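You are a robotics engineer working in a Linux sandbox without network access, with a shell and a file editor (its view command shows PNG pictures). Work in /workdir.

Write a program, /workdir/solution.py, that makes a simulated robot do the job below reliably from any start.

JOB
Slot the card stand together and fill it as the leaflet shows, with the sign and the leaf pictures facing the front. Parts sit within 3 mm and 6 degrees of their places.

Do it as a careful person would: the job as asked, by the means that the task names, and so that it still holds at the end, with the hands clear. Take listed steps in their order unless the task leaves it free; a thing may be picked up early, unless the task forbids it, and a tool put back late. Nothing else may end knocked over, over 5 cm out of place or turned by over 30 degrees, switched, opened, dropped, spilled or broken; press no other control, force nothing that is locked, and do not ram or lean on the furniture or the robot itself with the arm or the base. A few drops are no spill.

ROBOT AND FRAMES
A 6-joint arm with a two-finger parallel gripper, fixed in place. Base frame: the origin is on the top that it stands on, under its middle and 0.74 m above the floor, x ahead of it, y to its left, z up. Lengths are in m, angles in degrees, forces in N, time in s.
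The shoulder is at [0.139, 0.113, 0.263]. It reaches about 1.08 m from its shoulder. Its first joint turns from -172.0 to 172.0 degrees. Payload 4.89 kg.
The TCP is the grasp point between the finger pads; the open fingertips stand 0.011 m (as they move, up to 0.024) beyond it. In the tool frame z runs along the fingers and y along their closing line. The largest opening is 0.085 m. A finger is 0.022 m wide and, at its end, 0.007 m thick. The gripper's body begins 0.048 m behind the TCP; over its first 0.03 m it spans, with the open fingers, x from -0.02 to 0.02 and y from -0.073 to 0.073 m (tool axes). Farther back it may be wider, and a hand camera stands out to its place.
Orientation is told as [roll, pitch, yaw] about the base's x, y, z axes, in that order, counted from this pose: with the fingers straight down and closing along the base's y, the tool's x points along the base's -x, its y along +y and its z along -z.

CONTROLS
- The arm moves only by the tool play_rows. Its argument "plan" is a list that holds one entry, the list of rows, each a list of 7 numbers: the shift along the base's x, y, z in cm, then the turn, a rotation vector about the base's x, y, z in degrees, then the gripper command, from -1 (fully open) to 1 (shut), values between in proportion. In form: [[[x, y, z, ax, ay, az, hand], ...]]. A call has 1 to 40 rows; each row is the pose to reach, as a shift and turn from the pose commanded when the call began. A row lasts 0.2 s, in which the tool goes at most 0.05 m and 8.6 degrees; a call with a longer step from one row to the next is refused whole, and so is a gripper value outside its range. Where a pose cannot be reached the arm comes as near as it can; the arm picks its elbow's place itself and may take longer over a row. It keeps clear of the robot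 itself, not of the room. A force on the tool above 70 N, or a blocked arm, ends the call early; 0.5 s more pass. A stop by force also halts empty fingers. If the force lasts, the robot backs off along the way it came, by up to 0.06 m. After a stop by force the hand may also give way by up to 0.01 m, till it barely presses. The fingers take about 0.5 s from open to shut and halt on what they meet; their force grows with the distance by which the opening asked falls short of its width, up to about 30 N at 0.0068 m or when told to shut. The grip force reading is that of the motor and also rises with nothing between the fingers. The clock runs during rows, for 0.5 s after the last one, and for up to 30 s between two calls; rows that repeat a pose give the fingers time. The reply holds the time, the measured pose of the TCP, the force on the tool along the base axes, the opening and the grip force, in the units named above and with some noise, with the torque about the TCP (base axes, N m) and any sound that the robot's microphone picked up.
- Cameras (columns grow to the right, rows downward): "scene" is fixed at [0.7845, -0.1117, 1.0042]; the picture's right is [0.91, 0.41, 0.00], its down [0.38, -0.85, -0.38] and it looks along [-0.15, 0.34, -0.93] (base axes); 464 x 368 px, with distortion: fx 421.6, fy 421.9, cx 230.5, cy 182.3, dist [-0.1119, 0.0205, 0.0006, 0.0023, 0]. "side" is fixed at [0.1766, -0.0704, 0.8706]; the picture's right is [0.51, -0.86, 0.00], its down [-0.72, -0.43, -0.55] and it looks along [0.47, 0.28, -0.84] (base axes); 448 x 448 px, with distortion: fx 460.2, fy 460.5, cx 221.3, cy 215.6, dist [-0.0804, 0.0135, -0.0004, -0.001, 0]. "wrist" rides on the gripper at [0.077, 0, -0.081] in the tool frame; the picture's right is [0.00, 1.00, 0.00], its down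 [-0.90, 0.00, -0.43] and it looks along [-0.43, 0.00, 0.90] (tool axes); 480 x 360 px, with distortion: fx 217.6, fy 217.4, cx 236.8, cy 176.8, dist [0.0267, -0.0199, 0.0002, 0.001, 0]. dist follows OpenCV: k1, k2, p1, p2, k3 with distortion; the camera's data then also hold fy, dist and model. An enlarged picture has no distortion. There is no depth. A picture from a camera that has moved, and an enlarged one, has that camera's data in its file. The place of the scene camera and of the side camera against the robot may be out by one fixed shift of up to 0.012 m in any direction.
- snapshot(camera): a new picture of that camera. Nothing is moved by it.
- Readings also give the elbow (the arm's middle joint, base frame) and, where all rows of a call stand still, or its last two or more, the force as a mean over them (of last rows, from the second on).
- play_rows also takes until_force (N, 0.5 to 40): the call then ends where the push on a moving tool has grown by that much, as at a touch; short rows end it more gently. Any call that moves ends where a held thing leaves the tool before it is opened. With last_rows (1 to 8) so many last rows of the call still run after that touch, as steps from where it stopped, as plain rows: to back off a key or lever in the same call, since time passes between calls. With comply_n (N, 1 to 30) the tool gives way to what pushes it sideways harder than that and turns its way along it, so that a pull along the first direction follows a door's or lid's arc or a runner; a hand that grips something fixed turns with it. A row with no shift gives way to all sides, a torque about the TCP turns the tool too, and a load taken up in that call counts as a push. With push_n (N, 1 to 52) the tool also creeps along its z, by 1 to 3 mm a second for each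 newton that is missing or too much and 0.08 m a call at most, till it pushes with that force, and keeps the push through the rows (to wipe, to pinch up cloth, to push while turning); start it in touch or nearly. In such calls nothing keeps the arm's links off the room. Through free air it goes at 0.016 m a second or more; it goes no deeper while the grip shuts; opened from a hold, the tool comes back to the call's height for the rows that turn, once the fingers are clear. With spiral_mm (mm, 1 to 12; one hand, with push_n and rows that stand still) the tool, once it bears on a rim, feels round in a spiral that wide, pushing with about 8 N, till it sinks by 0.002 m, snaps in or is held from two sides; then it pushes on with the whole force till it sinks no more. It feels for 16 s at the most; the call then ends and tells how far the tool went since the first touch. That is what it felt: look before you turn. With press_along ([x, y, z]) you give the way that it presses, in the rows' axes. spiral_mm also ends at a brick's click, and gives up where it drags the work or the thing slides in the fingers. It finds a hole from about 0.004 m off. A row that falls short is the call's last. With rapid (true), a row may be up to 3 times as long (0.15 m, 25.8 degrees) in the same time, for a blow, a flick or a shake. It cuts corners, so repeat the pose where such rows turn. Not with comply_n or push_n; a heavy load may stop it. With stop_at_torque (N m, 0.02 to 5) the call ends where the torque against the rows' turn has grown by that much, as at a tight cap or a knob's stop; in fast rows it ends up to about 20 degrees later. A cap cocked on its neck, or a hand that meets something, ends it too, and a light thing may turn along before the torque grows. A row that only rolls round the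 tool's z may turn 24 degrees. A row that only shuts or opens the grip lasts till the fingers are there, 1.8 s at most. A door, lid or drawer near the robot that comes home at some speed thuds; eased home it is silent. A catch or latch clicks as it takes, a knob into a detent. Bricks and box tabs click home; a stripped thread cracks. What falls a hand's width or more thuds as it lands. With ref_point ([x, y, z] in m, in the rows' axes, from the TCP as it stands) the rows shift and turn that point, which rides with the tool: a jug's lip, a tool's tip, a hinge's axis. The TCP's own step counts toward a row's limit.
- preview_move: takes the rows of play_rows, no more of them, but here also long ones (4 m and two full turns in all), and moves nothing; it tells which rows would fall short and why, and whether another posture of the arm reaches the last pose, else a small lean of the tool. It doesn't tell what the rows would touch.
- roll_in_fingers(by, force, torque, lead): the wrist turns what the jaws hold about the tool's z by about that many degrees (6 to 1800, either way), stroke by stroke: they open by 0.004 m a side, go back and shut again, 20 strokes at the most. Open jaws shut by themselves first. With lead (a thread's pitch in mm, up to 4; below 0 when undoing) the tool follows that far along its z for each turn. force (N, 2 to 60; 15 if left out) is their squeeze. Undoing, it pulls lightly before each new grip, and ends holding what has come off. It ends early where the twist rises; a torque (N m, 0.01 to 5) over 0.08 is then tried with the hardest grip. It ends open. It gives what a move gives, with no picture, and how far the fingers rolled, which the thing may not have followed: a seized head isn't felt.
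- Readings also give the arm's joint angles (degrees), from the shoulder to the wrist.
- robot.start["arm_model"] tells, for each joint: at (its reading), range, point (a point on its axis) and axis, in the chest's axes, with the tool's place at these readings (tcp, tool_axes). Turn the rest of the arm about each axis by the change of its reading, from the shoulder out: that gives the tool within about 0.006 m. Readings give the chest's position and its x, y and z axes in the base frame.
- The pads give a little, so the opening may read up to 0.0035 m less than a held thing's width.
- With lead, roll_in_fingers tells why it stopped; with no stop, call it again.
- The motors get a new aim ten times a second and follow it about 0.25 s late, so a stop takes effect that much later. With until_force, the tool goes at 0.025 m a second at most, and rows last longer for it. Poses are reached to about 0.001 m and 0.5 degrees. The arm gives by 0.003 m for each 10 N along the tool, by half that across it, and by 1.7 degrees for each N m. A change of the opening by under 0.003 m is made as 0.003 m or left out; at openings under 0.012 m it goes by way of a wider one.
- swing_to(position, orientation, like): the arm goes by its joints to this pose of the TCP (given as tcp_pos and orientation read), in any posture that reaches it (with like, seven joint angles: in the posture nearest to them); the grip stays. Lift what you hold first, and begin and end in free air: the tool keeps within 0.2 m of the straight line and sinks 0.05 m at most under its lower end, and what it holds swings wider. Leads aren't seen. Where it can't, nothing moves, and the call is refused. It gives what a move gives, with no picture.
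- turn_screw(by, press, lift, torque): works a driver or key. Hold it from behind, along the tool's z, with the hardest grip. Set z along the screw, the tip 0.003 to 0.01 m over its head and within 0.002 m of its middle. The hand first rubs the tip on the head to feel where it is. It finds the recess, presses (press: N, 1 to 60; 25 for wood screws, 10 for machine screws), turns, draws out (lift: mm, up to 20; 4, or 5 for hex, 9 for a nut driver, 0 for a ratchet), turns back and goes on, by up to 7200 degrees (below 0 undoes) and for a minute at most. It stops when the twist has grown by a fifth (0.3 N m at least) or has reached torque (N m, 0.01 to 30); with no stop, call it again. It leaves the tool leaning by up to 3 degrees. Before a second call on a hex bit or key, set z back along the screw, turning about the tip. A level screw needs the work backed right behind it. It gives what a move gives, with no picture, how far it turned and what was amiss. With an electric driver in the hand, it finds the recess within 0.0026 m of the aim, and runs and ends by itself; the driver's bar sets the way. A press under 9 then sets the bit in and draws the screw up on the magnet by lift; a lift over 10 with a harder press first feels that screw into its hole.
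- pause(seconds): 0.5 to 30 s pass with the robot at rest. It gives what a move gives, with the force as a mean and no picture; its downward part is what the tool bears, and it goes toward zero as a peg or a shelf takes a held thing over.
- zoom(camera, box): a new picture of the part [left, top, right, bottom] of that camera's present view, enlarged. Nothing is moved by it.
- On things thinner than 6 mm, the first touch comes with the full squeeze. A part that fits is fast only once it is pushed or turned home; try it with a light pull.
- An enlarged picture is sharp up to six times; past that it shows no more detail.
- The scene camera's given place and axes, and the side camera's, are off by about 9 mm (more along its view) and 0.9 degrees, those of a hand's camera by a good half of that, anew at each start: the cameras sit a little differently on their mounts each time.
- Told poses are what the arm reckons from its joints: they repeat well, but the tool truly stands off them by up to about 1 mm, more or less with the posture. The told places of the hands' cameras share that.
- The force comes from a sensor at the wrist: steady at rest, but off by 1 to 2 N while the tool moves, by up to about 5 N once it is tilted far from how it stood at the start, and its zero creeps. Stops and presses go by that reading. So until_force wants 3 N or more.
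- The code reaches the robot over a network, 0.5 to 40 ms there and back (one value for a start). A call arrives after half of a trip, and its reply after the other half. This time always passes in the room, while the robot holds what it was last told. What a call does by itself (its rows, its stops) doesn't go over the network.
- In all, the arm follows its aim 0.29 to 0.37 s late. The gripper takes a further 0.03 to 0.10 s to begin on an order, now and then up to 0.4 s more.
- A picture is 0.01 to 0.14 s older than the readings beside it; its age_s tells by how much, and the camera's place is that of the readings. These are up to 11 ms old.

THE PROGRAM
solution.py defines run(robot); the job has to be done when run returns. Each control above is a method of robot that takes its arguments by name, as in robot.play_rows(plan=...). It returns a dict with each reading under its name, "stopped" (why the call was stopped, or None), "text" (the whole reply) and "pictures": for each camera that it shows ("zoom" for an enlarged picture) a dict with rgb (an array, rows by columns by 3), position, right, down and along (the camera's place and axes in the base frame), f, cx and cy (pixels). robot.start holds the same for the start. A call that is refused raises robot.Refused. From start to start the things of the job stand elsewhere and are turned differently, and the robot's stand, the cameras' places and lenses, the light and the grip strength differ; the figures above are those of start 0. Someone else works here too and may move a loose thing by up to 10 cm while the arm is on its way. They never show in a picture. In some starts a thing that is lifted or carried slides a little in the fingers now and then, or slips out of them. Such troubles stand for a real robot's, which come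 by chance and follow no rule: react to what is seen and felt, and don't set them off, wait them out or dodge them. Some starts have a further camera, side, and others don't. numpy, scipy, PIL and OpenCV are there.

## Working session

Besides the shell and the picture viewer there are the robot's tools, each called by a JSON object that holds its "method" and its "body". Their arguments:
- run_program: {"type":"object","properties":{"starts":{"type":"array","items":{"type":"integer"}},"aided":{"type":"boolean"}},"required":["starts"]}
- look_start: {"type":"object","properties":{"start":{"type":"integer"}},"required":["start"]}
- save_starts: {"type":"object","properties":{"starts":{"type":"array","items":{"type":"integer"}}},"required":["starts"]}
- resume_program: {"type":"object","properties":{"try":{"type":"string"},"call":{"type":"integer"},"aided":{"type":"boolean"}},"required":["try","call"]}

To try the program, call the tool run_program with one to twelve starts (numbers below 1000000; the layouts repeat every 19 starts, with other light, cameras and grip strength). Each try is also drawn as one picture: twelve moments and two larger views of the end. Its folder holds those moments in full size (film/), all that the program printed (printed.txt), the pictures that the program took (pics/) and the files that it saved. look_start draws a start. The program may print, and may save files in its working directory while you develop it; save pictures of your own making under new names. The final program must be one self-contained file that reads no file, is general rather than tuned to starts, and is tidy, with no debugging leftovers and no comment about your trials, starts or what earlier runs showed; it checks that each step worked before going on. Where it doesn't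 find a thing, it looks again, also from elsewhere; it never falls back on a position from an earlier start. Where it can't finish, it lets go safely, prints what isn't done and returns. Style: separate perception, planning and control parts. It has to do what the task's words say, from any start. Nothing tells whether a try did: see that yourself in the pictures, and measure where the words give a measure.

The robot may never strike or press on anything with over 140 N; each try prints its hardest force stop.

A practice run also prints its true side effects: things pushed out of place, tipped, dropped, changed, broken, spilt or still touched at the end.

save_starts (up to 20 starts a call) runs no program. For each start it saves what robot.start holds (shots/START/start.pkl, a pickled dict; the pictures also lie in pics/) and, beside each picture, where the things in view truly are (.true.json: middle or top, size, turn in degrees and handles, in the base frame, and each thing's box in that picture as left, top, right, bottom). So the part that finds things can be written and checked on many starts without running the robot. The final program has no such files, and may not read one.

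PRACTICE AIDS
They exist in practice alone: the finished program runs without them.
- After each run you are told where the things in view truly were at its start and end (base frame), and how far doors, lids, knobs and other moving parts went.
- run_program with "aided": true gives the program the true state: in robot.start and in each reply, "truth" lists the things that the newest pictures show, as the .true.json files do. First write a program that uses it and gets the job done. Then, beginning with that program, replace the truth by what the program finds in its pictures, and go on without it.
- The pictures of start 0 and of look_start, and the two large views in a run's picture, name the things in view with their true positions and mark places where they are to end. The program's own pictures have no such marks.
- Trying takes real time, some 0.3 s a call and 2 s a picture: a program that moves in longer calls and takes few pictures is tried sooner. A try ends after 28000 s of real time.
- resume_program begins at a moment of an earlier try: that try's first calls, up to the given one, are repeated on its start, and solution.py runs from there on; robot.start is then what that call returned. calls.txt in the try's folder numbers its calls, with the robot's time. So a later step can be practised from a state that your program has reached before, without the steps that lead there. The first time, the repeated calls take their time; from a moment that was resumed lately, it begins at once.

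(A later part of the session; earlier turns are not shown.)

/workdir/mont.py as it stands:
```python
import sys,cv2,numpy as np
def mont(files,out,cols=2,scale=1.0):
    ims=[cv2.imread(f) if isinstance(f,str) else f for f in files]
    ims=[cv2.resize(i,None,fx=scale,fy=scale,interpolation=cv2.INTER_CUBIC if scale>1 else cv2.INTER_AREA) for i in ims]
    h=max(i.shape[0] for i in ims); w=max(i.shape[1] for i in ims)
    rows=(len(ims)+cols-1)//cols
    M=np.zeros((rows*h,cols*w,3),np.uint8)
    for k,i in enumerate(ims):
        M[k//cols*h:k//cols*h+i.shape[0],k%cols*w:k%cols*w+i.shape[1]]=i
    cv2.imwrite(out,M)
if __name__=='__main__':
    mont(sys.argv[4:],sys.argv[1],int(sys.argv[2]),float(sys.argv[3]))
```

```bash
cd /workdir; cat src/3_view.py src/4_search.py
```

```text
# ======================================================================================
# Perception: pictures and model fitting
# ======================================================================================

GAMMA = 2.2
DIRECTIONS = 12
COLOURS = {  # hue from and to in degrees, saturation from and to
    "wood": (6, 58, 0.14, 0.72), "red": (-22, 12, 0.5, 1), "yellow": (35, 62, 0.6, 1),
    "green": (70, 145, 0.28, 1), "purple": (255, 325, 0.28, 1), "teal": (150, 202, 0.27, 1)}


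def distance_to(mask):
    return cv2.distanceTransform((~mask).astype(np.uint8), cv2.DIST_L2, 3)


def direction_bin(normals):
    return np.round(np.arctan2(normals[..., 1], normals[..., 0]) * DIRECTIONS / np.pi).astype(int) % DIRECTIONS


def told_pose(picture):
    axes = np.array([picture["right"], picture["down"], picture["along"]], float).T
    return pose(picture["position"], Rotation.from_matrix(axes).as_rotvec())


class View:
    """A picture with its camera; a hand camera and the fingers in its way ride on a tool pose."""

    def __init__(self, picture, tool=None, camera=np.eye(4), fingers=Solid()):
        self.tool = told_pose(picture) if tool is None else tool
        self.pose = self.tool @ camera
        self.blind = fingers.at(self.tool)
        self.rgb = np.ascontiguousarray(picture["rgb"])
        self.size = np.array(self.rgb.shape[1::-1])
        self.focal = np.array([picture["f"], picture.get("fy", picture["f"])], float)
        self.centre = np.array([picture["cx"], picture["cy"]], float)
        self.lens = np.array(picture.get("dist", np.zeros(5)), float)

    @property
    def eye(self):
        return self.pose[:3, 3]

    def pixels(self, seen):
        """Where points given in the camera's own frame lie in the picture."""
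        flat = np.clip(seen[..., :2] / np.maximum(seen[..., 2:], 1e-4), -1.6, 1.6)
        if self.lens.any():
            k1, k2, p1, p2, k3 = self.lens
            x, y = flat[..., 0], flat[..., 1]
            r2 = np.minimum(x * x + y * y, 2.2)
            scale = 1 + r2 * (k1 + r2 * (k2 + r2 * k3))
            flat = np.stack([x * scale + 2 * p1 * x * y + p2 * (r2 + 2 * x * x),
                             y * scale + 2 * p2 * x * y + p1 * (r2 + 2 * y * y)], -1)
        return flat * self.focal + self.centre

    def project(self, points):
        return self.pixels(apply(inverse(self.pose), points))

    def contains(self, pixels, border=0):
        return ((pixels >= border) & (pixels <= self.size - 1 - border)).all(-1)

    def look_up(self, image, pixels):
        """The values of an image, or a stack of them, at the nearest pixels."""
        column, row = np.moveaxis(np.clip(np.round(pixels), 0, self.size - 1).astype(int), -1, 0)
        return image[..., row, column]

    @cached_property
    def hsv(self):
        return cv2.cvtColor(cv2.GaussianBlur(self.rgb.astype(np.float32) / 255, (0, 0), 0.7), cv2.COLOR_RGB2HSV)

    def coloured(self, *colours):
        """Which pixels have one of these colours."""
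        hue, saturation, value = np.moveaxis(self.hsv, -1, 0)
        return np.any([((hue - first) % 360 < last - first) & (saturation >= palest) & (saturation <= deepest)
                       for first, last, palest, deepest in map(COLOURS.get, colours)], 0) & (value > 0.1)

    @cached_property
    def edge_distances(self):
        """For each direction, the distance in pixels to the nearest edge of a coloured thing."""
        smooth = cv2.GaussianBlur(self.rgb.astype(np.float32), (0, 0), 0.8)
        slopes = np.stack([cv2.Sobel(smooth, cv2.CV_32F, 1, 0), cv2.Sobel(smooth, cv2.CV_32F, 0, 1)], -1)
        channel = (slopes ** 2).sum(-1).argmax(-1)
        slopes = np.take_along_axis(slopes, channel[..., None, None], 2)[:, :, 0]
        edges = cv2.Canny(slopes[..., 0].astype(np.int16), slopes[..., 1].astype(np.int16),
                          26, 44, L2gradient=True) > 0
        edges &= distance_to(self.coloured(*COLOURS)) < 2.5
        bins = direction_bin(slopes)
        return np.array([distance_to(edges & ((bins - k + 1) % DIRECTIONS <= 2)) for k in range(DIRECTIONS)])

    def edge_misses(self, pixels, normals):
        """The distance from each pixel to the nearest edge with about that normal."""
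        column, row = np.moveaxis(np.clip(np.round(pixels), 0, self.size - 1).astype(int), -1, 0)
        return self.edge_distances[direction_bin(normals), row, column]

    @cached_property
    def open_sight(self):
        """Which pixels look past the robot."""
        coarse = grid(np.arange(3, self.size[1], 6), np.arange(3, self.size[0], 6))[:, ::-1]
        rays = np.c_[(coarse - self.centre) / self.focal, np.ones(len(coarse))]
        hidden = self.blind.hides(apply(self.pose, rays), self.eye).reshape(len(np.unique(coarse[:, 1])), -1)
        hidden = cv2.dilate(hidden.astype(np.uint8), np.ones((3, 3)))
        return cv2.resize(hidden, tuple(self.size), interpolation=cv2.INTER_NEAREST) == 0

    def sees(self, pixels):
        return self.contains(pixels, 2) & self.look_up(self.open_sight, pixels)

    def scale(self, points):
        """Pixels to a metre at these points."""
        return self.focal[0] / np.maximum(apply(inverse(self.pose), points)[..., 2], 1e-3)

    def across(self, points, tangents):
        """The pixels of edge points and the edges' normals in the picture."""
        pixels = self.project(points)
        along = unit(self.project(points + 0.1 * MM * tangents) - pixels)
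        return pixels, np.stack([-along[..., 1], along[..., 0]], -1)

    def visible(self, shape, others=Solid()):
        """Which of a placed shape's edge points show as edges of their own."""
        pixels, normals = self.across(shape.points, shape.tangents)
        sight = unit(self.eye - shape.points)
        squareness = np.einsum("nfk,nk->nf", shape.normals, sight)
        facing = squareness > 0
        widths = abs(np.einsum("nfk,nk->nf", self.project(shape.points[:, None] + shape.spans)
                               - pixels[:, None], normals))
        crowded = ((widths < 3) & (facing.all(1)[:, None] | (facing & (squareness < 0.08)))).any(1)
        end_on = abs((shape.tangents * sight).sum(1)) > 0.992
        shown = facing.any(1) & ~crowded & ~end_on & self.contains(pixels, 4)
        lifted = shape.points[shown] + 0.3 * MM * shape.normals[shown].sum(1)
        shown[shown] = ~Solid.union([shape.solid, others, self.blind]).hides(lifted, self.eye)
        return shown

    def find_edges(self, pixels, normals, reach):
        """Offsets along the normals to the nearest clear edge within reach; NaN if there is none."""
        spacing, flank = 0.5, 5
        half = int(np.ceil(reach / spacing)) + flank + 1
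        offsets = spacing * np.arange(-half, half + 1)
        line = pixels[:, None] + offsets[:, None] * normals[:, None]
        along = np.stack([normals[:, 1], -normals[:, 0]], -1)[:, None]
        image = self.rgb.astype(np.float32)
        profile = np.mean([cv2.remap(image, (line + k * along).astype(np.float32), None,
                                     cv2.INTER_LINEAR, borderMode=cv2.BORDER_REPLICATE)
                           for k in (-1, 0, 1)], 0)
        slope = np.linalg.norm(gaussian_filter1d(profile, 1.6, axis=1, order=1), axis=2) / spacing
        peaks = (slope >= np.roll(slope, 1, 1)) & (slope > np.roll(slope, -1, 1))
        peaks &= (slope > 3) & (abs(offsets) <= reach)
        merit = peaks * np.sqrt(slope) * np.exp(-(offsets / reach) ** 2)
        best = np.clip(merit.argmax(1), flank, 2 * half - flank)
        window = best[:, None] + np.arange(-flank, flank + 1)
        light = (profile[np.arange(len(best))[:, None], window] / 255) ** GAMMA
        step = light[:, -1] - light[:, 0]
        risen = np.einsum("nsc,nc->ns", light - light[:, :1], step) / ((step ** 2).sum(1)[:, None] + 1e-9)
        correction = spacing * (flank + 0.5 - np.clip(risen, -0.2, 1.2).sum(1))
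        return np.where(peaks.any(1), offsets[best] + np.clip(correction, -1, 1), np.nan)


@dataclass
class Fit:
    """A fitted pose and how well the pictures bear it out."""
    pose: np.ndarray
    support: float  # the share of the visible edge points that lie on edges
    count: int  # how many these are
    merit: float  # grows with each point that lies closely on an edge, falls with each that doesn't

    @classmethod
    def judged(cls, frame, errors, directions):
        """The fit with these errors, in units of their noise. Each direction of edge counts alike."""
        errors = np.nan_to_num(abs(errors), nan=9)
        weights = np.minimum(16 / np.bincount(directions)[directions], 1)
        return cls(frame, weights @ (errors < 2.5) / max(weights.sum(), 1), int((errors < 2.5).sum()),
                   weights @ (np.exp(-errors ** 2 / 4) - 0.4))


@dataclass
class Match:
    """Edge points of a shape, and the pixels of the edges that were found for them in a view."""
    view: View
    edges: Shape
    targets: np.ndarray
    normals: np.ndarray
    noise: np.ndarray
    windows: np.ndarray

    def misses(self, part, camera):
        pixels = self.view.pixels(apply(inverse(camera) @ part, self.edges.points))
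        return ((pixels - self.targets) * self.normals).sum(1)


def adjust(shape, views, arrange, spread, others=Solid(), reaches=(3 * MM, 1.5 * MM), slack=0.1 * MM):
    """Find the parameters that lay a shape's edges on those in the views.

    arrange(parameters, view) gives the poses of the shape and of the camera. The parameters
    begin at zero and are expected within `spread`. Edges are sought within each of the `reaches`
    in turn, and last within the `slack` by which model and views may disagree.
    Returns the parameters and the fit.
    """
    spread = np.asarray(spread, float)
    parameters = np.zeros(len(spread))
    left, directions = np.zeros(0), np.zeros(0, int)

    def misses(values):
        return np.concatenate([match.misses(*arrange(values, match.view)) for match in matches])

    for reach in (*reaches, 0):
        matches = []
        for view in views:
            part, view.pose = arrange(parameters, view)
            placed = shape.at(part)
            shown = view.visible(placed, others)
            if shown.any():
                pixels, normals = view.across(placed.points[shown], placed.tangents[shown])
                scale = view.scale(placed.points[shown])
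                window = max(2.5, max(reach, 2.5 * slack) * np.median(scale))
                targets = pixels + view.find_edges(pixels, normals, window)[:, None] * normals
                matches.append(Match(view, shape.only(shown), targets, normals,
                                     np.hypot(0.35, slack * scale), np.full(len(scale), window)))
        if not matches:
            break
        noise = np.concatenate([match.noise for match in matches])
        windows = np.concatenate([match.windows for match in matches])
        for narrowing in (1, 0.7, 0.5, 0.5):
            errors = misses(parameters)
            found = np.isfinite(errors)
            slopes = np.stack([(misses(parameters + 1e-5 * axis) - errors) / 1e-5
                               for axis in np.eye(len(spread))], 1)[found]
            limit = np.maximum(3.5 * noise, 1.5 * narrowing * windows)[found]
            weights = np.maximum(1 - (errors[found] / limit) ** 2, 0) ** 2 / noise[found] ** 2 / 4
            parameters -= np.linalg.solve(slopes.T * weights @ slopes + np.diag(spread ** -2),
                                          slopes.T * weights @ errors[found] + parameters / spread ** 2)
        left = misses(parameters) / noise
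        directions = np.concatenate([match.edges.directions for match in matches])
    for view in views:
        part, view.pose = arrange(parameters, view)
    return parameters, Fit.judged(part, left, directions)


def fit_pose(shape, guess, views, spread, **options):
    """Refine a shape's pose; spread is the leeway along and about the shape's own axes."""
    def arrange(values, view):
        return guess @ pose(values[:3], values[3:]), view.pose

    return adjust(shape, views, arrange, spread, **options)[1]


# ======================================================================================
# Perception: searching
# ======================================================================================

def spread_out(shape, count):
    """That many of a shape's edge points, far from one another."""
    chosen, distances = [], np.linalg.norm(shape.points - shape.points.mean(0), axis=1)
    for _ in range(min(count, len(shape.points))):
        chosen.append(distances.argmax())
        away = np.linalg.norm(shape.points - shape.points[chosen[-1]], axis=1)
        distances = away if len(chosen) == 1 else np.minimum(distances, away)
    return shape.only(chosen)


def edge_scores(shape, frames, views, tolerance):
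    """How well the shape's edges meet edges in the views at each of these poses, from 0 to 1."""
    total, seen = np.zeros(len(frames)), np.zeros(len(frames))
    for first in range(0, len(frames), 4000):
        part = slice(first, first + 4000)
        turns = frames[part, :3, :3].transpose(0, 2, 1)
        points, tangents = shape.points @ turns + frames[part, None, :3, 3], shape.tangents @ turns
        for view in views:
            pixels, normals = view.across(points, tangents)
            misses = view.edge_misses(pixels, normals)
            shown = view.sees(pixels)
            total[part] += (shown / (1 + (misses / (1 + tolerance * view.scale(points))) ** 2)).sum(1)
            seen[part] += shown.sum(1)
    return total / np.maximum(seen, len(shape.points))


def best_distinct(frames, scores, count, distance, angle):
    """The best-scoring poses, leaving out any that is close to a better one."""
    chosen, scores = [], scores.copy()
    while len(chosen) < count and len(scores) and scores.max() > 0:
        best = frames[scores.argmax()]
        chosen.append(best)
        near = np.linalg.norm(frames[:, :3, 3] - best[:3, 3], axis=1) < distance
        alike = np.einsum("nij,ij->n", frames[:, :3, :3], best[:3, :3]) > 1 + 2 * np.cos(angle)
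        scores[near & alike] = 0
    return chosen


def plane_scores(views, colours, plane, places, tolerance):
    """For places on a plane, how well an edge in each direction meets edges of these colours."""
    points = apply(plane, places)
    angles = np.pi * np.arange(DIRECTIONS) / DIRECTIONS
    total, seen = np.zeros((DIRECTIONS, len(points)), np.float32), np.zeros(len(points), np.float32)
    for view in views:
        pixels = view.project(points)
        shown = view.sees(pixels)
        pixels, limits = pixels[shown], 1 + tolerance * view.scale(points[shown])
        runs = [view.project(points[shown] + 0.1 * MM * axis) - pixels for axis in plane[:3, :2].T]
        normals = (np.cos(angles)[:, None, None] * runs[0] + np.sin(angles)[:, None, None] * runs[1]) @ [[0, 1], [-1, 0]]
        misses = np.maximum(view.edge_misses(pixels, normals), view.look_up(distance_to(view.coloured(*colours)), pixels) - 1)
        total[:, shown] += 1 / (1 + (misses / limits) ** 2)
        seen += shown
    return total / np.maximum(seen, 1)


def search_ground(shape, colours, views, grounds, extent, yaws, count, cell=3 * MM):
    """The likeliest poses of a shape that rests on one of the planes, within +-extent on it.

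    Every place and yaw is scored by the shape's level upper edges; the best are scored again
    without rounding.
    """
    upper = shape.only((shape.normals[..., 2].max(1) > 0.99) & (abs(shape.tangents[:, 2]) < 0.01))
    probes = spread_out(upper, 36)
    heights = probes.points[:, 2].round(3)
    border = int(np.linalg.norm(probes.points[:, :2], axis=1).max() / cell) + 2
    xs, ys = (steps(reach + border * cell, cell) for reach in extent)
    frames, rough = [], []
    for ground in grounds:
        maps = {height: plane_scores(views, colours, ground, grid(xs, ys, [height]), cell).reshape(-1, len(xs), len(ys))
                for height in set(heights)}
        for yaw in yaws:
            turned = pose(turn=[0, 0, yaw])
            shifts = np.round(apply(turned, probes.points)[:, :2] / cell).astype(int) + border
            score = sum(maps[height][direction, i:len(xs) - 2 * border + i, j:len(ys) - 2 * border + j]
                        for (i, j), height, direction
                        in zip(shifts, heights, direction_bin(probes.tangents @ turned[:2, :3].T)))
            i, j = np.nonzero(score >= np.maximum(cv2.dilate(score, np.ones((3, 3))), 0.35 * len(heights)))
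            found = np.repeat(turned[None], len(i), 0)
            found[:, 0, 3], found[:, 1, 3] = xs[i + border], ys[j + border]
            frames.append(ground @ found)
            rough.append(score[i, j])
    frames = np.concatenate(frames)[np.argsort(-np.concatenate(rough))[:3000]]
    scores = edge_scores(spread_out(upper, 90), frames, views, 0.6 * cell)
    return best_distinct(frames, scores, count, 12 * MM, 15 * DEG)


def best_nearby(shape, guess, changes, views, others, tolerance, count=1):
    """Among small changes of a guessed pose, those whose visible edges best meet the views'."""
    frames, scores = guess @ changes, np.zeros(len(changes))
    for view in views:
        shown = shape.only(view.visible(shape.at(guess), others))
        for direction in set(shown.directions):
            probes = spread_out(shown.only(shown.directions == direction), 30)
            scores += edge_scores(probes, frames, [view], tolerance) * min(len(probes.points), 16)
    return best_distinct(frames, scores, count, 2 * MM, 2 * DEG) or [guess]


NUDGES = np.array([pose([x, y, 0], [0, 0, yaw])
                   for x, y, yaw in grid(steps(6 * MM, 1 * MM), steps(4 * MM, 0.8 * MM), steps(3 * DEG, 1 * DEG))])


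def fit_standing(shape, guess, views, spread, others=Solid(), slack=0.2 * MM):
    """Fit a shape that stands within some millimetres of the guess."""
    start = best_nearby(shape, guess, NUDGES, views, others, 0.7 * MM)[0]
    reaches = (5 * MM, 2.5 * MM) if spread[2] > 5 * MM else (2.2 * MM,)
    return fit_pose(shape, start, views, spread, others=others, reaches=reaches, slack=slack)


def fit_all(shape, guesses, views, spread, **options):
    """The fits from all these guesses, the best first."""
    fits = [fit_standing(shape, guess, views, spread, **options) for guess in guesses]
    return sorted(fits, key=lambda fit: -fit.support * min(fit.count, 120))


def calibrate(shape, views, sightings):
    """The hand camera's pose on the tool, and the fit of the level shape that tells it.

    `sightings` are the shape's poses as each of the views has it. They give the first estimate,
    which the edges in the views then refine.
    """
    level = levelled(sightings[0])
    on_tool = inverse(views[0].tool) @ views[0].pose
    seen = [inverse(view.pose) @ sighting for view, sighting in zip(views, sightings)]
    corners = grid([-0.05, 0.05], [-0.05, 0.05], [0])
    spread = np.array([20 * MM] * 3 + [3 * DEG] + [8 * MM] * 3 + [1 * DEG] * 3)

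    def poses(values):
        return level @ pose(values[:3], [0, 0, values[3]]), on_tool @ pose(values[4:7], values[7:])

    def misses(values):
        part, camera = poses(values)
        apart = [apply(view.tool @ camera @ frame, corners) - apply(part, corners) for view, frame in zip(views, seen)]
        return np.r_[np.ravel(apart) / MM, values / spread]

    def arrange(values, view):
        part, camera = poses(rough + values)
        return part, view.tool @ camera

    rough = least_squares(misses, np.zeros(len(spread)), x_scale=spread).x
    values, fit = adjust(shape, views, arrange, spread, slack=0.12 * MM)
    return poses(rough + values)[1], fit


def face_points(part):
    """Points spread over a part's front and back face, clear of its rim and of its holder."""
    length, thickness, height = part.size
    points = grid(steps(length / 2, 2 * MM), [0], np.arange(HOLDER_HEIGHT + 6 * MM, height, 2 * MM))
    inside = [part.shape.solid.clearance(points + shift) < 1e-6 for shift in 7 * MM * grid([-1, 1], [0], [-1, 1])]
    return [points[np.all(inside, 0)] + [0, side * (thickness / 2 + 0.2 * MM), 0] for side in (-1, 1)]


@dataclass
class Face:
    """What a broad face shows: the share of each colour, and how much print stands out on it."""
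    colours: dict
    contrast: float


def read_faces(part, frame, views, others):
    """The front and the back face, each from the view that shows most of it; None if none does."""
    faces = []
    for side, points in zip((-1, 1), face_points(part)):
        points, face, most = apply(frame, points), None, 0
        for view in views:
            pixels = view.project(points)
            squareness = unit(view.eye - points) @ frame[:3, 1] * side
            shown = view.sees(pixels) & (squareness > 0.15) & ~others.hides(points, view.eye)
            area = (shown * squareness * view.scale(points) ** 2).sum()
            if shown.mean() > 0.3 and area > most:
                dark, pale = np.percentile(view.look_up(view.rgb.min(2), pixels[shown]), [12, 88])
                colours = {name: view.look_up(view.coloured(name), pixels[shown]).mean() for name in COLOURS}
                face, most = Face(colours, (pale - dark) / (pale + dark + 30)), area
        faces.append(face)
    return faces


# ======================================================================================
# Perception: recognising the kit
# ======================================================================================

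ALL_ROUND = np.arange(-180, 180, 3) * DEG
ON_THE_TABLE = [4 * MM, 4 * MM, 1 * MM, 0.15 * DEG, 0.15 * DEG, 3 * DEG]
IN_A_HOLDER = [4 * MM, 4 * MM, 1 * MM, 1 * DEG, 0.3 * DEG, 3 * DEG]
UNCALIBRATED = [10 * MM, 10 * MM, 10 * MM, 1.2 * DEG, 1.2 * DEG, 4 * DEG]
IN_THE_FINGERS = [3 * MM, 1.2 * MM, 3 * MM, 0.05 * DEG, 3 * DEG, 0.5 * DEG]
HALF_TURN = pose(turn=[0, 0, np.pi])
PRINT_CONTRAST = 0.25
PAD = pose([0, 0, 13 * MM])
SLIDES = np.array([PAD @ pose([x, 0, z], [0, pitch, 0]) @ inverse(PAD) for x, z, pitch in
                   grid(steps(7 * MM, 1 * MM), steps(3 * MM, 1.5 * MM), steps(15 * DEG, 1 * DEG))])


def spot_base(shape, view):
    """Where a fixed camera's picture of the whole table may show the base, the likeliest first."""
    table = pose([0.55, 0, 10 * MM])
    guesses = search_ground(shape, ["wood"], [view], [table], (0.55, 0.9), ALL_ROUND, 12, cell=4 * MM)
    fits = [fit_pose(shape, guess, [view], [10 * MM, 10 * MM, 2 * MM, 0.01, 0.01, 0.08], reaches=(10 * MM,))
            for guess in guesses]
    frames, scores = np.array([fit.pose for fit in fits]), np.array([fit.support * fit.count for fit in fits])
    return best_distinct(frames, scores, 3, 0.1, np.pi)


def find_stand(bench, views, near, extent, spread=ON_THE_TABLE, held=Solid()):
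    """The fit of the stand within some distance of a level pose, or None."""
    shape = bench.stand()
    grounds = [raised(near, lift) for lift in steps(1.5 * spread[2], 5 * MM)]
    guesses = search_ground(shape, ["wood"], views, grounds, (extent, extent), ALL_ROUND, 8) if extent else [near]
    fits = fit_all(shape, guesses, views, spread, others=held)
    least = 0.7 if bench.placed else 0.86
    return next((fit for fit in fits if fit.support > least and fit.count > 70), None)


def recognise(part, frame, views, others):
    """The pose of a thing of the part's shape, turned to suit its print; None if it isn't that part."""
    faces = read_faces(part, frame, views, others)
    seen = [face for face in faces if face is not None]
    if not part.printed:
        return frame if seen and all(face.colours["teal"] < 0.15 for face in seen) else None
    if not seen or (part.slotted and max(face.colours[part.colour] for face in seen) < 0.15):
        return None
    front, back = (PRINT_CONTRAST if face is None else face.contrast for face in faces)
    return frame if front > back else frame @ HALF_TURN


def find_parts(bench, wanted, views, near, extent):
    """Give poses to those of the wanted parts that stand upright within some distance of `near`."""
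    guesses = {}
    for part in wanted:
        kind = part.shape, part.colour
        if kind not in guesses:
            colours = {part.colour, "wood"} if part.slotted else [part.colour]
            yaws = ALL_ROUND[abs(ALL_ROUND) <= np.pi / 2] if part.symmetric else ALL_ROUND
            guesses[kind] = search_ground(part.exposed, colours, views, [near], (extent, extent), yaws, 12)
        others, core = bench.solid(without=[part]), np.mean(face_points(part), 0)
        free = [guess for guess in guesses[kind] if others.clearance(apply(guess, core)).min() > 2 * MM]
        fits = fit_all(part.exposed, free, views, IN_A_HOLDER, others=others, slack=part.rounding)
        poses = (recognise(part, fit.pose, views, others) for fit in fits if fit.support > 0.75 and fit.count > 55)
        part.pose = next((frame for frame in poses if frame is not None), None)


def fit_seated(part, seat, view, others):
    """The fit of a part that was let go at its seat, and may have stuck above it."""
    lifts = np.arange(0, 14 * MM, 4 * MM)
    fits = [fit_standing(part.shape, raised(seat, lift), [view], IN_A_HOLDER, others, part.rounding) for lift in lifts]
    return max(fits, key=lambda fit: fit.merit + 3 * (gap(fit.pose, seat)[0] < 2 * MM))


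def fit_held(part, held, views):
    """The fit of a held part in the tool's frame; `held` is where it last was in that frame."""
    shape, tool = part.shape.at(held), views[0].tool
    guesses = [tool]
    for sag in np.arange(0, 32 * MM, 7.5 * MM):
        guesses += best_nearby(shape, raised(tool, -sag), SLIDES, views, Solid(), 0.5 * MM, count=4)
    fits = [fit_pose(shape, guess, views, IN_THE_FINGERS, reaches=(1.8 * MM, 0.8 * MM), slack=0.6 * part.rounding)
            for guess in guesses]

    def credit(fit):
        slide = inverse(tool @ PAD) @ fit.pose @ PAD
        sag = -(tool[:3, :3] @ slide[:3, 3])[2]
        askew = np.sqrt(max(slide[:3, 3] @ slide[:3, 3] - max(sag, 0) ** 2, 0))
        return fit.merit - 0.5 * np.log1p(np.array([sag / (2 * MM), askew / MM, turn_of(slide)[1] / DEG]) ** 2).sum()

    best = max(fits, key=credit)
    return replace(best, pose=inverse(tool) @ best.pose @ held)
```

```bash
cd /workdir; cat src/5_plan.py src/6_control.py
```

```text
# ======================================================================================
# Planning
# ======================================================================================

class Kinematics:
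    """The arm's joints, as told by the robot's own model of them."""
    TURNING = [0, 1, 3, 4, 5, 6]
    LEAST_ELBOW = 14 * DEG

    def __init__(self, start):
        model = start["arm_model"]
        chest = pose(start["chest position"])
        chest[:3, :3] = np.array(start["chest axes"]).T
        self.zero = DEG * np.array(model["at"])[self.TURNING]
        self.limits = DEG * np.array(model["range"])[self.TURNING] + [3 * DEG, -3 * DEG]
        self.limits[2, 0] = self.LEAST_ELBOW
        self.points = apply(chest, model["point"])[self.TURNING]
        self.axes = unit(np.array(model["axis"])[self.TURNING] @ chest[:3, :3].T)
        self.tool = pose(start["tcp_pos"]) @ orientation_of(start)

    def forward(self, joints):
        """The tool's pose, and a point on each joint's axis with that axis."""
        frame, points, axes = np.eye(4), [], []
        for point, axis, angle in zip(self.points, self.axes, joints - self.zero):
            points.append(apply(frame, point))
            axes.append(frame[:3, :3] @ axis)
            frame = frame @ pose(point, axis * angle) @ pose(-point)
        return frame @ self.tool, np.array(points), np.array(axes)

    def solve(self, goal, seed=None):
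        """The joints that reach a tool pose in the arm's working posture, or None."""
        joints = np.array(self.zero if seed is None else seed)
        for _ in range(40):
            tool, points, axes = self.forward(joints)
            error = np.r_[goal[:3, 3] - tool[:3, 3], 0.3 * turn_of(goal @ inverse(tool))]
            if np.linalg.norm(error) < 0.3 * MM:
                return joints
            slopes = np.hstack([np.cross(axes, tool[:3, 3] - points), 0.3 * axes]).T
            change = np.linalg.solve(slopes.T @ slopes + 1e-5 * np.eye(6), slopes.T @ error)
            joints = np.clip(joints + change / max(1, abs(change).max() / 0.4), *self.limits.T)
        return None

    def body(self, joints):
        """Centres and radii of balls that cover the forearm, the wrist and the hand's body."""
        tool, points, axes = self.forward(joints)
        elbow, wrist, bend, roll = points[2:]
        down = unit(roll - bend)
        links = [(elbow, wrist, 0.042),
                 (wrist - 0.02 * unit(bend - wrist), bend, 0.043),
                 (bend - 0.02 * down, roll, 0.043),
                 (roll, apply(tool, [0, 0, -0.11]), 0.043),
                 (apply(tool, [0, 0, -0.11]), apply(tool, [0, 0, -0.085]), 0.038),
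                 (apply(tool, [0.04, 0, -0.11]), apply(tool, [0.083, 0, -0.093]), 0.024)]
        centres, radii = [], []
        for start, end, radius in links:
            count = 2 + int(np.linalg.norm(end - start) / 0.025)
            centres.append(np.linspace(start, end, count))
            radii.append(np.full(count, radius))
        return np.concatenate(centres), np.concatenate(radii)


def orientation_of(reading):
    turn = Rotation.from_euler("xyz", reading["orientation"], degrees=True).as_rotvec()
    return pose(turn=turn) @ FINGERS_DOWN


def hand_pose(position, yaw, lean=0.0):
    """The tool with its camera toward `yaw + 180 degrees`, its fingers leaning toward `yaw`."""
    return pose(position, [0, 0, yaw]) @ pose(turn=[0, -lean, 0]) @ FINGERS_DOWN


def viewpoint(target, distance, yaw, lean=0.0, above_axis=0.0):
    """The tool pose whose camera sees the target from that distance, by an angle above its axis."""
    tool = hand_pose([0, 0, 0], yaw, lean)
    slant = CAMERA_SLANT - above_axis
    sight = CAMERA_PLACE + distance * np.array([-np.sin(slant), 0, np.cos(slant)])
    return shifted(tool, target - apply(tool, sight))


def path_poses(start, waypoints, step, turn_step):
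    """Poses along straight lines through the waypoints, no farther apart than the steps."""
    poses = []
    for goal in waypoints:
        distance, angle = gap(start, goal)
        count = int(np.ceil(max(distance / step, angle / turn_step, 1e-6)))
        poses += [blend(start, goal, k / count) for k in range(1, count + 1)]
        start = goal
    return poses


def viewpoints(kinematics, target, heading, choices, above_axis=9 * DEG):
    """Those viewpoints that the arm reaches, out of (distance, yaw from heading, lean) in degrees."""
    tools = (viewpoint(target, distance, heading + yaw * DEG, lean * DEG, above_axis)
             for distance, yaw, lean in choices)
    return [tool for tool in tools if kinematics.solve(tool) is not None]


def lifted(kinematics, tool, height):
    """A tool pose raised to at least that height, or as far as the arm reaches."""
    tools = (raised(tool, lift) for lift in np.arange(height - tool[2, 3], 0, -8 * MM))
    return next((higher for higher in tools if kinematics.solve(higher) is not None), tool)


def route(kinematics, start, goal, height):
    """Waypoints that lead up, across at that height, and down."""
    middle = blend(start, goal, 0.5)
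    ends = [kinematics.solve(frame) for frame in (start, goal)]
    if all(joints is not None for joints in ends):
        middle[:3, :3] = kinematics.forward(np.mean(ends, 0))[0][:3, :3]
    return [lifted(kinematics, tool, height) for tool in (start, middle, goal)] + [goal]


def grasps(part):
    """Tool poses in a part's frame that pinch its faces from above, the most upright first."""
    x, z = part.pinch
    leans = [(0, 0), (8, 5), (14, 12), (19, 20), (23, 28), (26, 36), (30, 38)] if part.symmetric else [(0, 0)]
    for (lean, offset), yaw in itertools.product(leans, (0, np.pi)):
        tips = [x - offset * MM * np.cos(yaw), 0, z + FINGER_WIDTH / 2 * np.sin(lean * DEG)]
        yield hand_pose(tips, yaw, lean * DEG) @ pose([0, 0, -fingertip(part.size[1])])


def choose_grasp(kinematics, bench, part):
    """A grasp with which the arm reaches the part and its seat, and lifts it clear at both; or None."""
    seat = bench.base @ part.seat
    places = [part.pose, raised(part.pose, BOX_HEIGHT + 25 * MM), seat, raised(seat, part.entry + 35 * MM)]
    for grasp in grasps(part):
        if all(kinematics.solve(place @ grasp) is not None for place in places):
            return grasp
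    return None


# ======================================================================================
# Control: the arm and its camera
# ======================================================================================

class Setback(Exception):
    """A step didn't work, and may work when it is begun anew."""


class Arm:
    """Moves the tool by poses in the base frame and keeps the newest reading."""
    MOST_ROWS = 40

    def __init__(self, robot):
        self.robot = robot
        self.kinematics = Kinematics(robot.start)
        self.reading = robot.start
        self.opening = self.width

    @property
    def tool(self):
        return pose(self.reading["tcp_pos"]) @ orientation_of(self.reading)

    @property
    def width(self):
        return self.reading["width"]

    def play(self, poses, **options):
        """Play the poses as rows. Returns whether they ran to their end."""
        command = float(np.clip(1 - 2 * self.opening / FULL_OPENING, -1, 1))
        start = self.tool
        for first in range(0, len(poses), self.MOST_ROWS):
            chunk = poses[first:first + self.MOST_ROWS]
            rows = [[*(100 * (goal[:3, 3] - start[:3, 3])).tolist(),
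                     *(turn_of(goal @ inverse(start)) / DEG).tolist(), command] for goal in chunk]
            self.reading = self.robot.play_rows(plan=[rows], **options)
            if self.reading["stopped"]:
                return False
            start = chunk[-1]
        return True

    def move(self, *waypoints, step=30 * MM):
        """Move through free air."""
        poses = path_poses(self.tool, waypoints, step, 6 * DEG)
        if not self.play(poses + poses[-1:]):
            raise Setback(self.reading["stopped"])

    def feel(self, goal, force, step=4 * MM):
        """Move slowly toward a pose. Returns whether the tool met something on the way."""
        poses = path_poses(self.tool, [goal], step, 3 * DEG)
        return not self.play(poses + poses[-1:], until_force=force)

    def travel(self, goal, height):
        self.move(*route(self.kinematics, self.tool, goal, height))
        if gap(self.tool, goal)[0] > 10 * MM:
            raise Setback("the arm fell short of its goal")

    def set_opening(self, opening):
        self.opening = opening
        self.play([self.tool] * 3)


class Eyes:
    """Takes pictures with the hand camera, and knows how that camera sits on the tool."""

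    def __init__(self, robot, arm):
        self.robot, self.arm = robot, arm
        self.sample = robot.start["pictures"]["wrist"]
        self.told = inverse(arm.tool) @ told_pose(self.sample)
        self.camera = self.told

    def view_of(self, picture):
        """The tool's position is taken from the arm's reading, its turn from the finer camera data."""
        tool = told_pose(picture) @ inverse(self.told)
        tool[:3, 3] = self.arm.tool[:3, 3]
        return View(picture, tool, self.camera, finger_solid(self.arm.width))

    def expected(self):
        """The camera as it now stands, without a new picture."""
        return View(self.sample, self.arm.tool, self.camera, finger_solid(self.arm.width))

    def look(self):
        return self.view_of(self.robot.snapshot(camera="wrist")["pictures"]["wrist"])

    def look_at(self, points, margin=15):
        """A picture that is enlarged as far as these points, with a margin in pixels, allow."""
        view = self.expected()
        pixels = np.clip(view.project(points), 0, view.size)
        low, high = pixels.min(0) - margin, pixels.max(0) + margin
        size = view.size * np.clip(((high - low) / view.size).max(), 1 / 5, 0.95)
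        corner = np.clip((low + high - size) / 2, 0, view.size - size)
        box = np.r_[corner, corner + size].round().astype(int).tolist()
        return self.view_of(self.robot.zoom(camera="wrist", box=box)["pictures"]["zoom"])

    def look_at_ends(self, shape):
        """Enlarged pictures of a held plate's ends, with room for it to have slid in the fingers."""
        local = shape.at(inverse(self.arm.tool))
        shown = self.expected().visible(shape) & (local.directions == 1)
        ends = [shape.points[shown & side] for side in (local.points[:, 0] > 0, local.points[:, 0] <= 0)]
        return [self.look_at(np.vstack([end, end - [0, 0, 20 * MM]]), 28) for end in ends if len(end)] or [self.look()]
```

```bash
cd /workdir; cat src/7_job.py; cat rec.py; cat dev.py
```

```text
# ======================================================================================
# Control: the job
# ======================================================================================

class Job:
    ATTEMPTS = 8
    CALIBRATION_VIEWS = [(0.27, 0, 0), (0.27, 0, 25), (0.27, 90, 25), (0.24, 90, -10), (0.27, 45, 20)]
    LOOKOUTS = [(-0.24, -0.02), (0.24, -0.02), (0, -0.15), (-0.45, 0), (0.4, 0), (-0.25, -0.25), (0.25, -0.25)]
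    PUSHES = [(0, 10), (0, 16), (2 * MM, 10), (-2 * MM, 10)]

    def __init__(self, robot):
        self.robot = robot
        self.arm = Arm(robot)
        self.eyes = Eyes(robot, self.arm)
        self.bench = Bench()
        self.home = self.arm.tool
        self.load = None  # the part in the fingers
        self.held = None  # its pose in the tool's frame

    def hanging(self):
        """How far the load reaches below the TCP."""
        if self.load is None:
            return 0
        return self.arm.tool[2, 3] - apply(self.arm.tool @ self.held, self.load.shape.points)[:, 2].min()

    def clear_height(self):
        """The TCP's height at which the hand and its load pass over the kit."""
        return self.bench.top() + max(self.hanging() + 35 * MM, 55 * MM)

    def go(self, goal):
        self.arm.travel(goal, self.clear_height())

    def viewpoints(self, target, choices):
        return viewpoints(self.arm.kinematics, target, yaw_of(self.bench.base), choices)

    def load_solid(self):
        return Solid() if self.load is None else self.load.shape.solid.at(self.arm.tool @ self.held)

    # Finding things

    def likely_spots(self):
        """Places to look for the base: those that the fixed cameras suggest, then all in reach."""
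        for camera in ("scene", "side"):
            if camera in self.robot.start["pictures"]:
                picture = self.robot.snapshot(camera=camera)["pictures"][camera]
                yield from (spot[:3, 3] for spot in spot_base(self.bench.base_shape, View(picture)))
        for radius, heading in grid([0.72, 0.47], steps(60 * DEG, 20 * DEG)):
            yield np.array([radius * np.cos(heading), radius * np.sin(heading), 10 * MM])

    def find_base(self):
        for spot in self.likely_spots():
            heading = np.arctan2(spot[1], spot[0])
            for tool in viewpoints(self.arm.kinematics, spot, heading, [(0.36, 0, 10), (0.36, 0, 25)])[:1]:
                self.arm.travel(tool, 0.34)
                fit = find_stand(self.bench, [self.eyes.look()], pose(spot), 0.15, UNCALIBRATED)
                if fit:
                    self.bench.base = levelled(fit.pose)
                    return
        raise Setback("the base wasn't found")

    def calibrate(self):
        """Find how the hand camera sits by looking at the base from several sides."""
        bench, sightings, views = self.bench, [], []
        for tool in self.viewpoints(apply(bench.base, [0, 0, BASE_HEIGHT]), self.CALIBRATION_VIEWS):
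            self.go(tool)
            view = self.eyes.look_at(apply(bench.base, bench.base_shape.points), margin=22)
            fit = find_stand(bench, [view], bench.base, 0.04, UNCALIBRATED)
            if not fit:
                raise Setback("the base wasn't where it had been")
            sightings.append(fit.pose)
            views.append(view)
        if len(views) < 3:
            raise Setback("the base is out of reach")
        camera, fit = calibrate(bench.base_shape, views, sightings)
        if fit.support < 0.9:
            raise Setback("the views of the base don't agree")
        self.eyes.camera, bench.base = camera, fit.pose

    def look_around(self, place):
        """Two views from different sides of the table around a level pose."""
        views = []
        for yaws in ((75, 60, 45, 30), (5, -20)):
            choices = [(0.36 + self.hanging(), yaw, lean) for yaw in yaws for lean in (10, 22, 32)]
            for tool in self.viewpoints(apply(place, [0, 0, 0.04]), choices)[:1]:
                self.go(tool)
                views.append(self.eyes.look_at(apply(place, grid([-0.15, 0.15], [-0.14, 0.14], [0.05])), margin=0))
        return views

    def search(self, wanted, hints=()):
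        """Find loose parts: first around the hinted positions, then all round the base."""
        bench = self.bench
        places = [shifted(bench.base, [*(hint - bench.base[:3, 3])[:2], 0]) for hint in hints]
        for part in wanted:
            part.pose = None
        for place in places + [bench.base @ pose([x, y, 0]) for x, y in self.LOOKOUTS]:
            missing = [part for part in wanted if part.pose is None]
            if missing:
                find_parts(bench, missing, self.look_around(place), place, 0.2)

    def survey(self):
        self.find_base()
        self.calibrate()
        self.search(self.bench.parts)

    def sight_stand(self):
        """Measure the stand from where the hand is; if it has been moved, look around for it."""
        bench = self.bench
        view = self.eyes.look_at(apply(bench.base, bench.frame().points), margin=8)
        fit = find_stand(bench, [view], bench.base, 0, held=self.load_solid())
        if fit:
            bench.base = levelled(fit.pose)
            return
        fit = find_stand(bench, self.look_around(bench.base), bench.base, 0.16)
        if fit:
            bench.base = levelled(fit.pose)
        raise Setback("the stand wasn't where it had been")

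    # Handling one part

    def holds(self):
        return self.load is not None and -3.5 * MM < self.arm.width - self.load.size[1] < 2 * MM

    def pick(self, part):
        arm, bench = self.arm, self.bench
        if part.pose is None:
            self.search([part])
        if part.pose is None:
            raise Setback(f"the {part.name} wasn't found")
        grasp = choose_grasp(arm.kinematics, bench, part)
        if grasp is None:
            raise Setback(f"the {part.name} is out of reach")
        arm.opening = part.size[1] + 24 * MM
        self.go(raised(part.pose @ grasp, 65 * MM))
        views = [self.eyes.look_at(apply(part.pose, part.exposed.points))]
        fit = fit_standing(part.exposed, part.pose, views, IN_A_HOLDER, bench.solid(without=[part]), part.rounding)
        if fit.support < 0.6:
            self.search([part], [part.pose[:3, 3]])
            raise Setback(f"the {part.name} wasn't where it had been")
        part.pose = fit.pose
        goal = part.pose @ grasp
        arm.move(raised(goal, 45 * MM))
        if arm.feel(raised(goal, 6 * MM), 8, step=5 * MM):
            arm.move(raised(goal, 65 * MM))
            self.search([part], [part.pose[:3, 3]])
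            raise Setback(f"the fingers met something at the {part.name}")
        arm.move(goal)
        arm.set_opening(0)
        self.load, self.held = part, pinched(inverse(arm.tool) @ part.pose)
        if not self.holds():
            raise Setback(f"the fingers missed the {part.name}")
        arm.move(raised(arm.tool, HOLDER_HEIGHT + 8 * MM), step=8 * MM)

    def let_go(self):
        arm = self.arm
        arm.set_opening(min(arm.width + 10 * MM, FULL_OPENING))
        self.load = None
        arm.move(raised(arm.tool, 60 * MM))

    def seat_tool(self):
        """The tool's pose at which the load is in its seat."""
        return self.bench.base @ self.load.seat @ inverse(self.held)

    def measure_load(self):
        views = self.eyes.look_at_ends(self.load.shape.at(self.arm.tool @ self.held))
        fit = fit_held(self.load, self.held, views)
        if fit.support > 0.6:
            self.held = fit.pose

    def carry(self):
        """Bring the load over its seat, and measure it and the stand from the same spot."""
        arm = self.arm
        hover = self.load.entry + 35 * MM
        self.go(lifted(arm.kinematics, raised(self.seat_tool(), hover), self.clear_height()))
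        if arm.tool[2, 3] > self.seat_tool()[2, 3] + hover + 20 * MM:
            self.sight_stand()
            arm.move(raised(self.seat_tool(), hover))
        self.measure_load()
        self.sight_stand()

    def insert(self):
        """Lower the load until it bears. Where that is too high, push harder, then a little aside."""
        arm, part, goal = self.arm, self.load, self.seat_tool()
        for above in (12, 7, 4, 2.5):
            if arm.feel(raised(goal, part.entry + above * MM), 8, step=5 * MM):
                break
        for aside, force in self.PUSHES:
            target = shifted(goal, aside * (self.bench.base @ part.seat)[:3, 0])
            if aside:
                arm.feel(raised(target, arm.tool[2, 3] - goal[2, 3] + 3 * MM), 8)
            if not self.holds():
                raise Setback(f"the {part.name} slipped out")
            bears = arm.feel(raised(target, -8 * MM), force, step=3 * MM)
            if bears and arm.tool[2, 3] < goal[2, 3] + 2 * MM:
                return
        arm.move(raised(arm.tool, part.entry), step=8 * MM)
        raise Setback(f"the {part.name} didn't go in")

    def confirm(self, part):
        """Look at a part that has been let go, and count it as placed if it is in its seat."""
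        bench = self.bench
        seat = bench.base @ part.seat
        view = self.eyes.look_at(apply(seat, part.shape.points))
        fit = fit_seated(part, seat, view, bench.solid(without=[part]))
        bench.placed.append(part)

    def install(self, part):
        if self.load is not None and not self.holds():
            hints = [part.pose[:3, 3], self.arm.tool[:3, 3]]
            self.let_go()
            self.search([part], hints)
        if self.load is None:
            self.pick(part)
        self.carry()
        self.insert()
        self.let_go()
        self.confirm(part)

    def persist(self, step, *arguments):
        """Do a step, and begin it anew after each setback."""
        for left in reversed(range(self.ATTEMPTS)):
            try:
                return step(*arguments)
            except (Setback, self.robot.Refused) as setback:
                if not left or "wasn't found" in str(setback):
                    raise
                print(f"Trying again: {setback}")

    def run(self):
        self.persist(self.survey)
        for part in self.bench.parts:
            self.persist(self.install, part)
        self.go(self.home)


def run(robot):
    try:
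        Job(robot).run()
    except Setback as setback:
        print("Not done:", setback)


# ---- development recorder ----
import pickle as _pk, time as _tm, traceback as _tb
_LOG=[]; _TR=open('trace.txt','w')
np.set_printoptions(precision=2,suppress=True,linewidth=200)
def _f(T): return str(np.r_[T[:3,3]*1000,turn_of(T)/DEG])
def _t(*a): print(f'[{len(_LOG)-1}]',*a,file=_TR,flush=True)
class _Rec:
    def __init__(s, robot):
        s._r=robot; s.start=robot.start; s.Refused=robot.Refused; _LOG.append(('start',{},robot.start))
    def __getattr__(s,n):
        def call(**k):
            r=getattr(s._r,n)(**k); _LOG.append((n,k,r))
            if r.get('stopped') and 'as much as was asked' not in r['stopped']: _t('   STOP',r['stopped'][:150],r.get('tcp_pos'),r.get('force'),r.get('width'))
            for key in r:
                if 'sound' in key or 'hear' in key: _t('   SOUND',key,r[key])
            return r
        return call
def _wrap(owner,name,post=None,pre=None):
    d=globals() if owner is None else None
    if (name not in d) if owner is None else not hasattr(owner,name): return
    fn=d[name] if owner is None else getattr(owner,name)
    def w(*a,**k):
        c=pre(*a,**k) if pre else None
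        try: r=fn(*a,**k)
        except Exception as e:
            _t(name,'RAISED',repr(e)); raise
        if post: post(r,c,*a,**k)
        return r
    if owner is None: d[name]=w
    else: setattr(owner,name,w)
def _ff(f): return 'None' if f is None else f'{f.support:.2f}/{f.count}/{f.merit:.0f}'
_wrap(None,'calibrate',lambda r,c,*a:(np.save('cal.npy',[r[0],r[1].pose]),_t('calibrate',(r[0][:3,3]*1000).round(1),_f(r[1].pose),_ff(r[1]))))
_wrap(None,'find_stand',lambda r,c,b,v,near,ext,*a,**k:_t('  stand',ext,_ff(r),'' if r is None else _f(inverse(near)@r.pose)))
_wrap(None,'fit_held',lambda r,c,p,h,v:_t('  held',_ff(r),len(v),_f(inverse(h)@r.pose)))
_wrap(None,'find_parts',lambda r,c,b,w,*a:_t('find_parts',[(p.name[:3],*(1000*(inverse(b.base)@p.pose)[:2,3]).round().astype(int).tolist(),round(yaw_of(inverse(b.base)@p.pose)/DEG)) for p in w if p.pose is not None]))
_wrap(None,'choose_grasp',lambda r,c,k,b,p,*a:_t('==',p.name,None if r is None else (r[:3,3]*1000).round(),None if r is None else round(np.arccos(-r[2,2].clip(-1,1))/DEG)))
_wrap(Job,'pick',lambda r,c,j,p:_t('  picked w',j.arm.width,'' if c is None else _f(inverse(c)@p.pose)),lambda j,p:p.pose)
_wrap(Job,'insert',lambda r,c,j:_t('  insert',len(_LOG)-c,_f(inverse(j.bench.base@j.load.seat)@j.arm.tool@j.held),j.arm.reading['force']),lambda j:len(_LOG))
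_wrap(None,'fit_seated',lambda r,c,p,s,*a:_t('  seated',_ff(r),_f(inverse(s)@r.pose)))
_fs=fit_standing
def fit_standing(*a,**k):
    import sys
    r=_fs(*a,**k); n=sys._getframe(1).f_code.co_name
    if n not in('<listcomp>','fit_all'): _t('    fit',n,_ff(r))
    return r
for _n in ('install','survey'): _wrap(Job,_n)
_run=run
def run(robot):
    r=_Rec(robot); t=_tm.process_time()
    try: _run(r)
    except Exception: _t(_tb.format_exc()); print(_tb.format_exc()[-400:])
    finally:
        _pk.dump(_LOG,open('log.pkl','wb')); print('cpu',round(_tm.process_time()-t),'calls',len(_LOG))
import glob,pickle,cv2,numpy as np,os
np.set_printoptions(precision=2,suppress=True,linewidth=170)
_src=''.join(open(f).read() for f in sorted(glob.glob('/workdir/src/[0-9]*.py')))
open('/tmp/_sol.py','w').write(_src)
exec(compile(_src,'/tmp/_sol.py','exec'))
from mont import mont
def overlay(view,placed,others=Solid(),scale=2,img=None,col=(0,255,0)):
    im=cv2.resize(view.rgb[:,:,::-1],None,fx=scale,fy=scale,interpolation=cv2.INTER_CUBIC) if img is None else img
    s=view.visible(placed,others)
    if s.any():
        px,n=view.across(placed.points[s],placed.tangents[s]); o=view.find_edges(px,n,2.5)
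        for p,k in zip(px,o):
            cv2.circle(im,tuple(int(v) for v in ((p+.5)*scale-.5)*16),20,col if abs(k)<1.2 else (0,0,255),-1,cv2.LINE_AA,4)
    return im
def fmt(T): return np.r_[T[:3,3]*1000,turn_of(T)/DEG]
def tool_of(l):
    T=np.eye(4); T[:3,:3]=l['R']; T[:3,3]=l['p']; return T
def load(run): return pickle.load(open(f'/workdir/runs/{run}/log.pkl','rb'))
def shots(run):
    out=[]; last=None
    for i,(n,k,r) in enumerate(load(run)):
        if 'tcp_pos' in r: last=r
        if n in('snapshot','zoom'):
            out.append(dict(i=i,cam=k['camera'],box=k.get('box'),pic=list(r['pictures'].values())[0],tool=pose(last['tcp_pos'])@orientation_of(last),width=last['width'],truth=r.get('truth')))
    return out
def bgr(s): return s['pic']['rgb'][:,:,::-1].copy()
def pv(t): return pose(np.array(t[:3])*MM,np.array(t[3:])*DEG)
class Run:
    def __init__(s,run):
        import re
        s.L=load(run); s.S={x['i']:x for x in shots(run)}; st=s.L[0][2]
        s.told=inverse(pose(st['tcp_pos'])@orientation_of(st))@told_pose(st['pictures']['wrist']); s.camera=s.told
        s.trace=open(f'/workdir/runs/{run}/trace.txt').read()
        if os.path.exists(f'/workdir/runs/{run}/cal.npy'): s.camera,s.base=np.load(f'/workdir/runs/{run}/cal.npy')
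    def view(s,i):
        x=s.S[i]; T=told_pose(x['pic'])@inverse(s.told); T[:3,3]=x['tool'][:3,3]
        return View(x['pic'],T,s.camera,finger_solid(x['width']))
    def tool(s,i):
        while 'tcp_pos' not in s.L[i][2]: i-=1
        return pose(s.L[i][2]['tcp_pos'])@orientation_of(s.L[i][2])
    def truth(s,i):
        while not s.L[i][2].get('truth'): i-=1
        return s.L[i][2]['truth']
```

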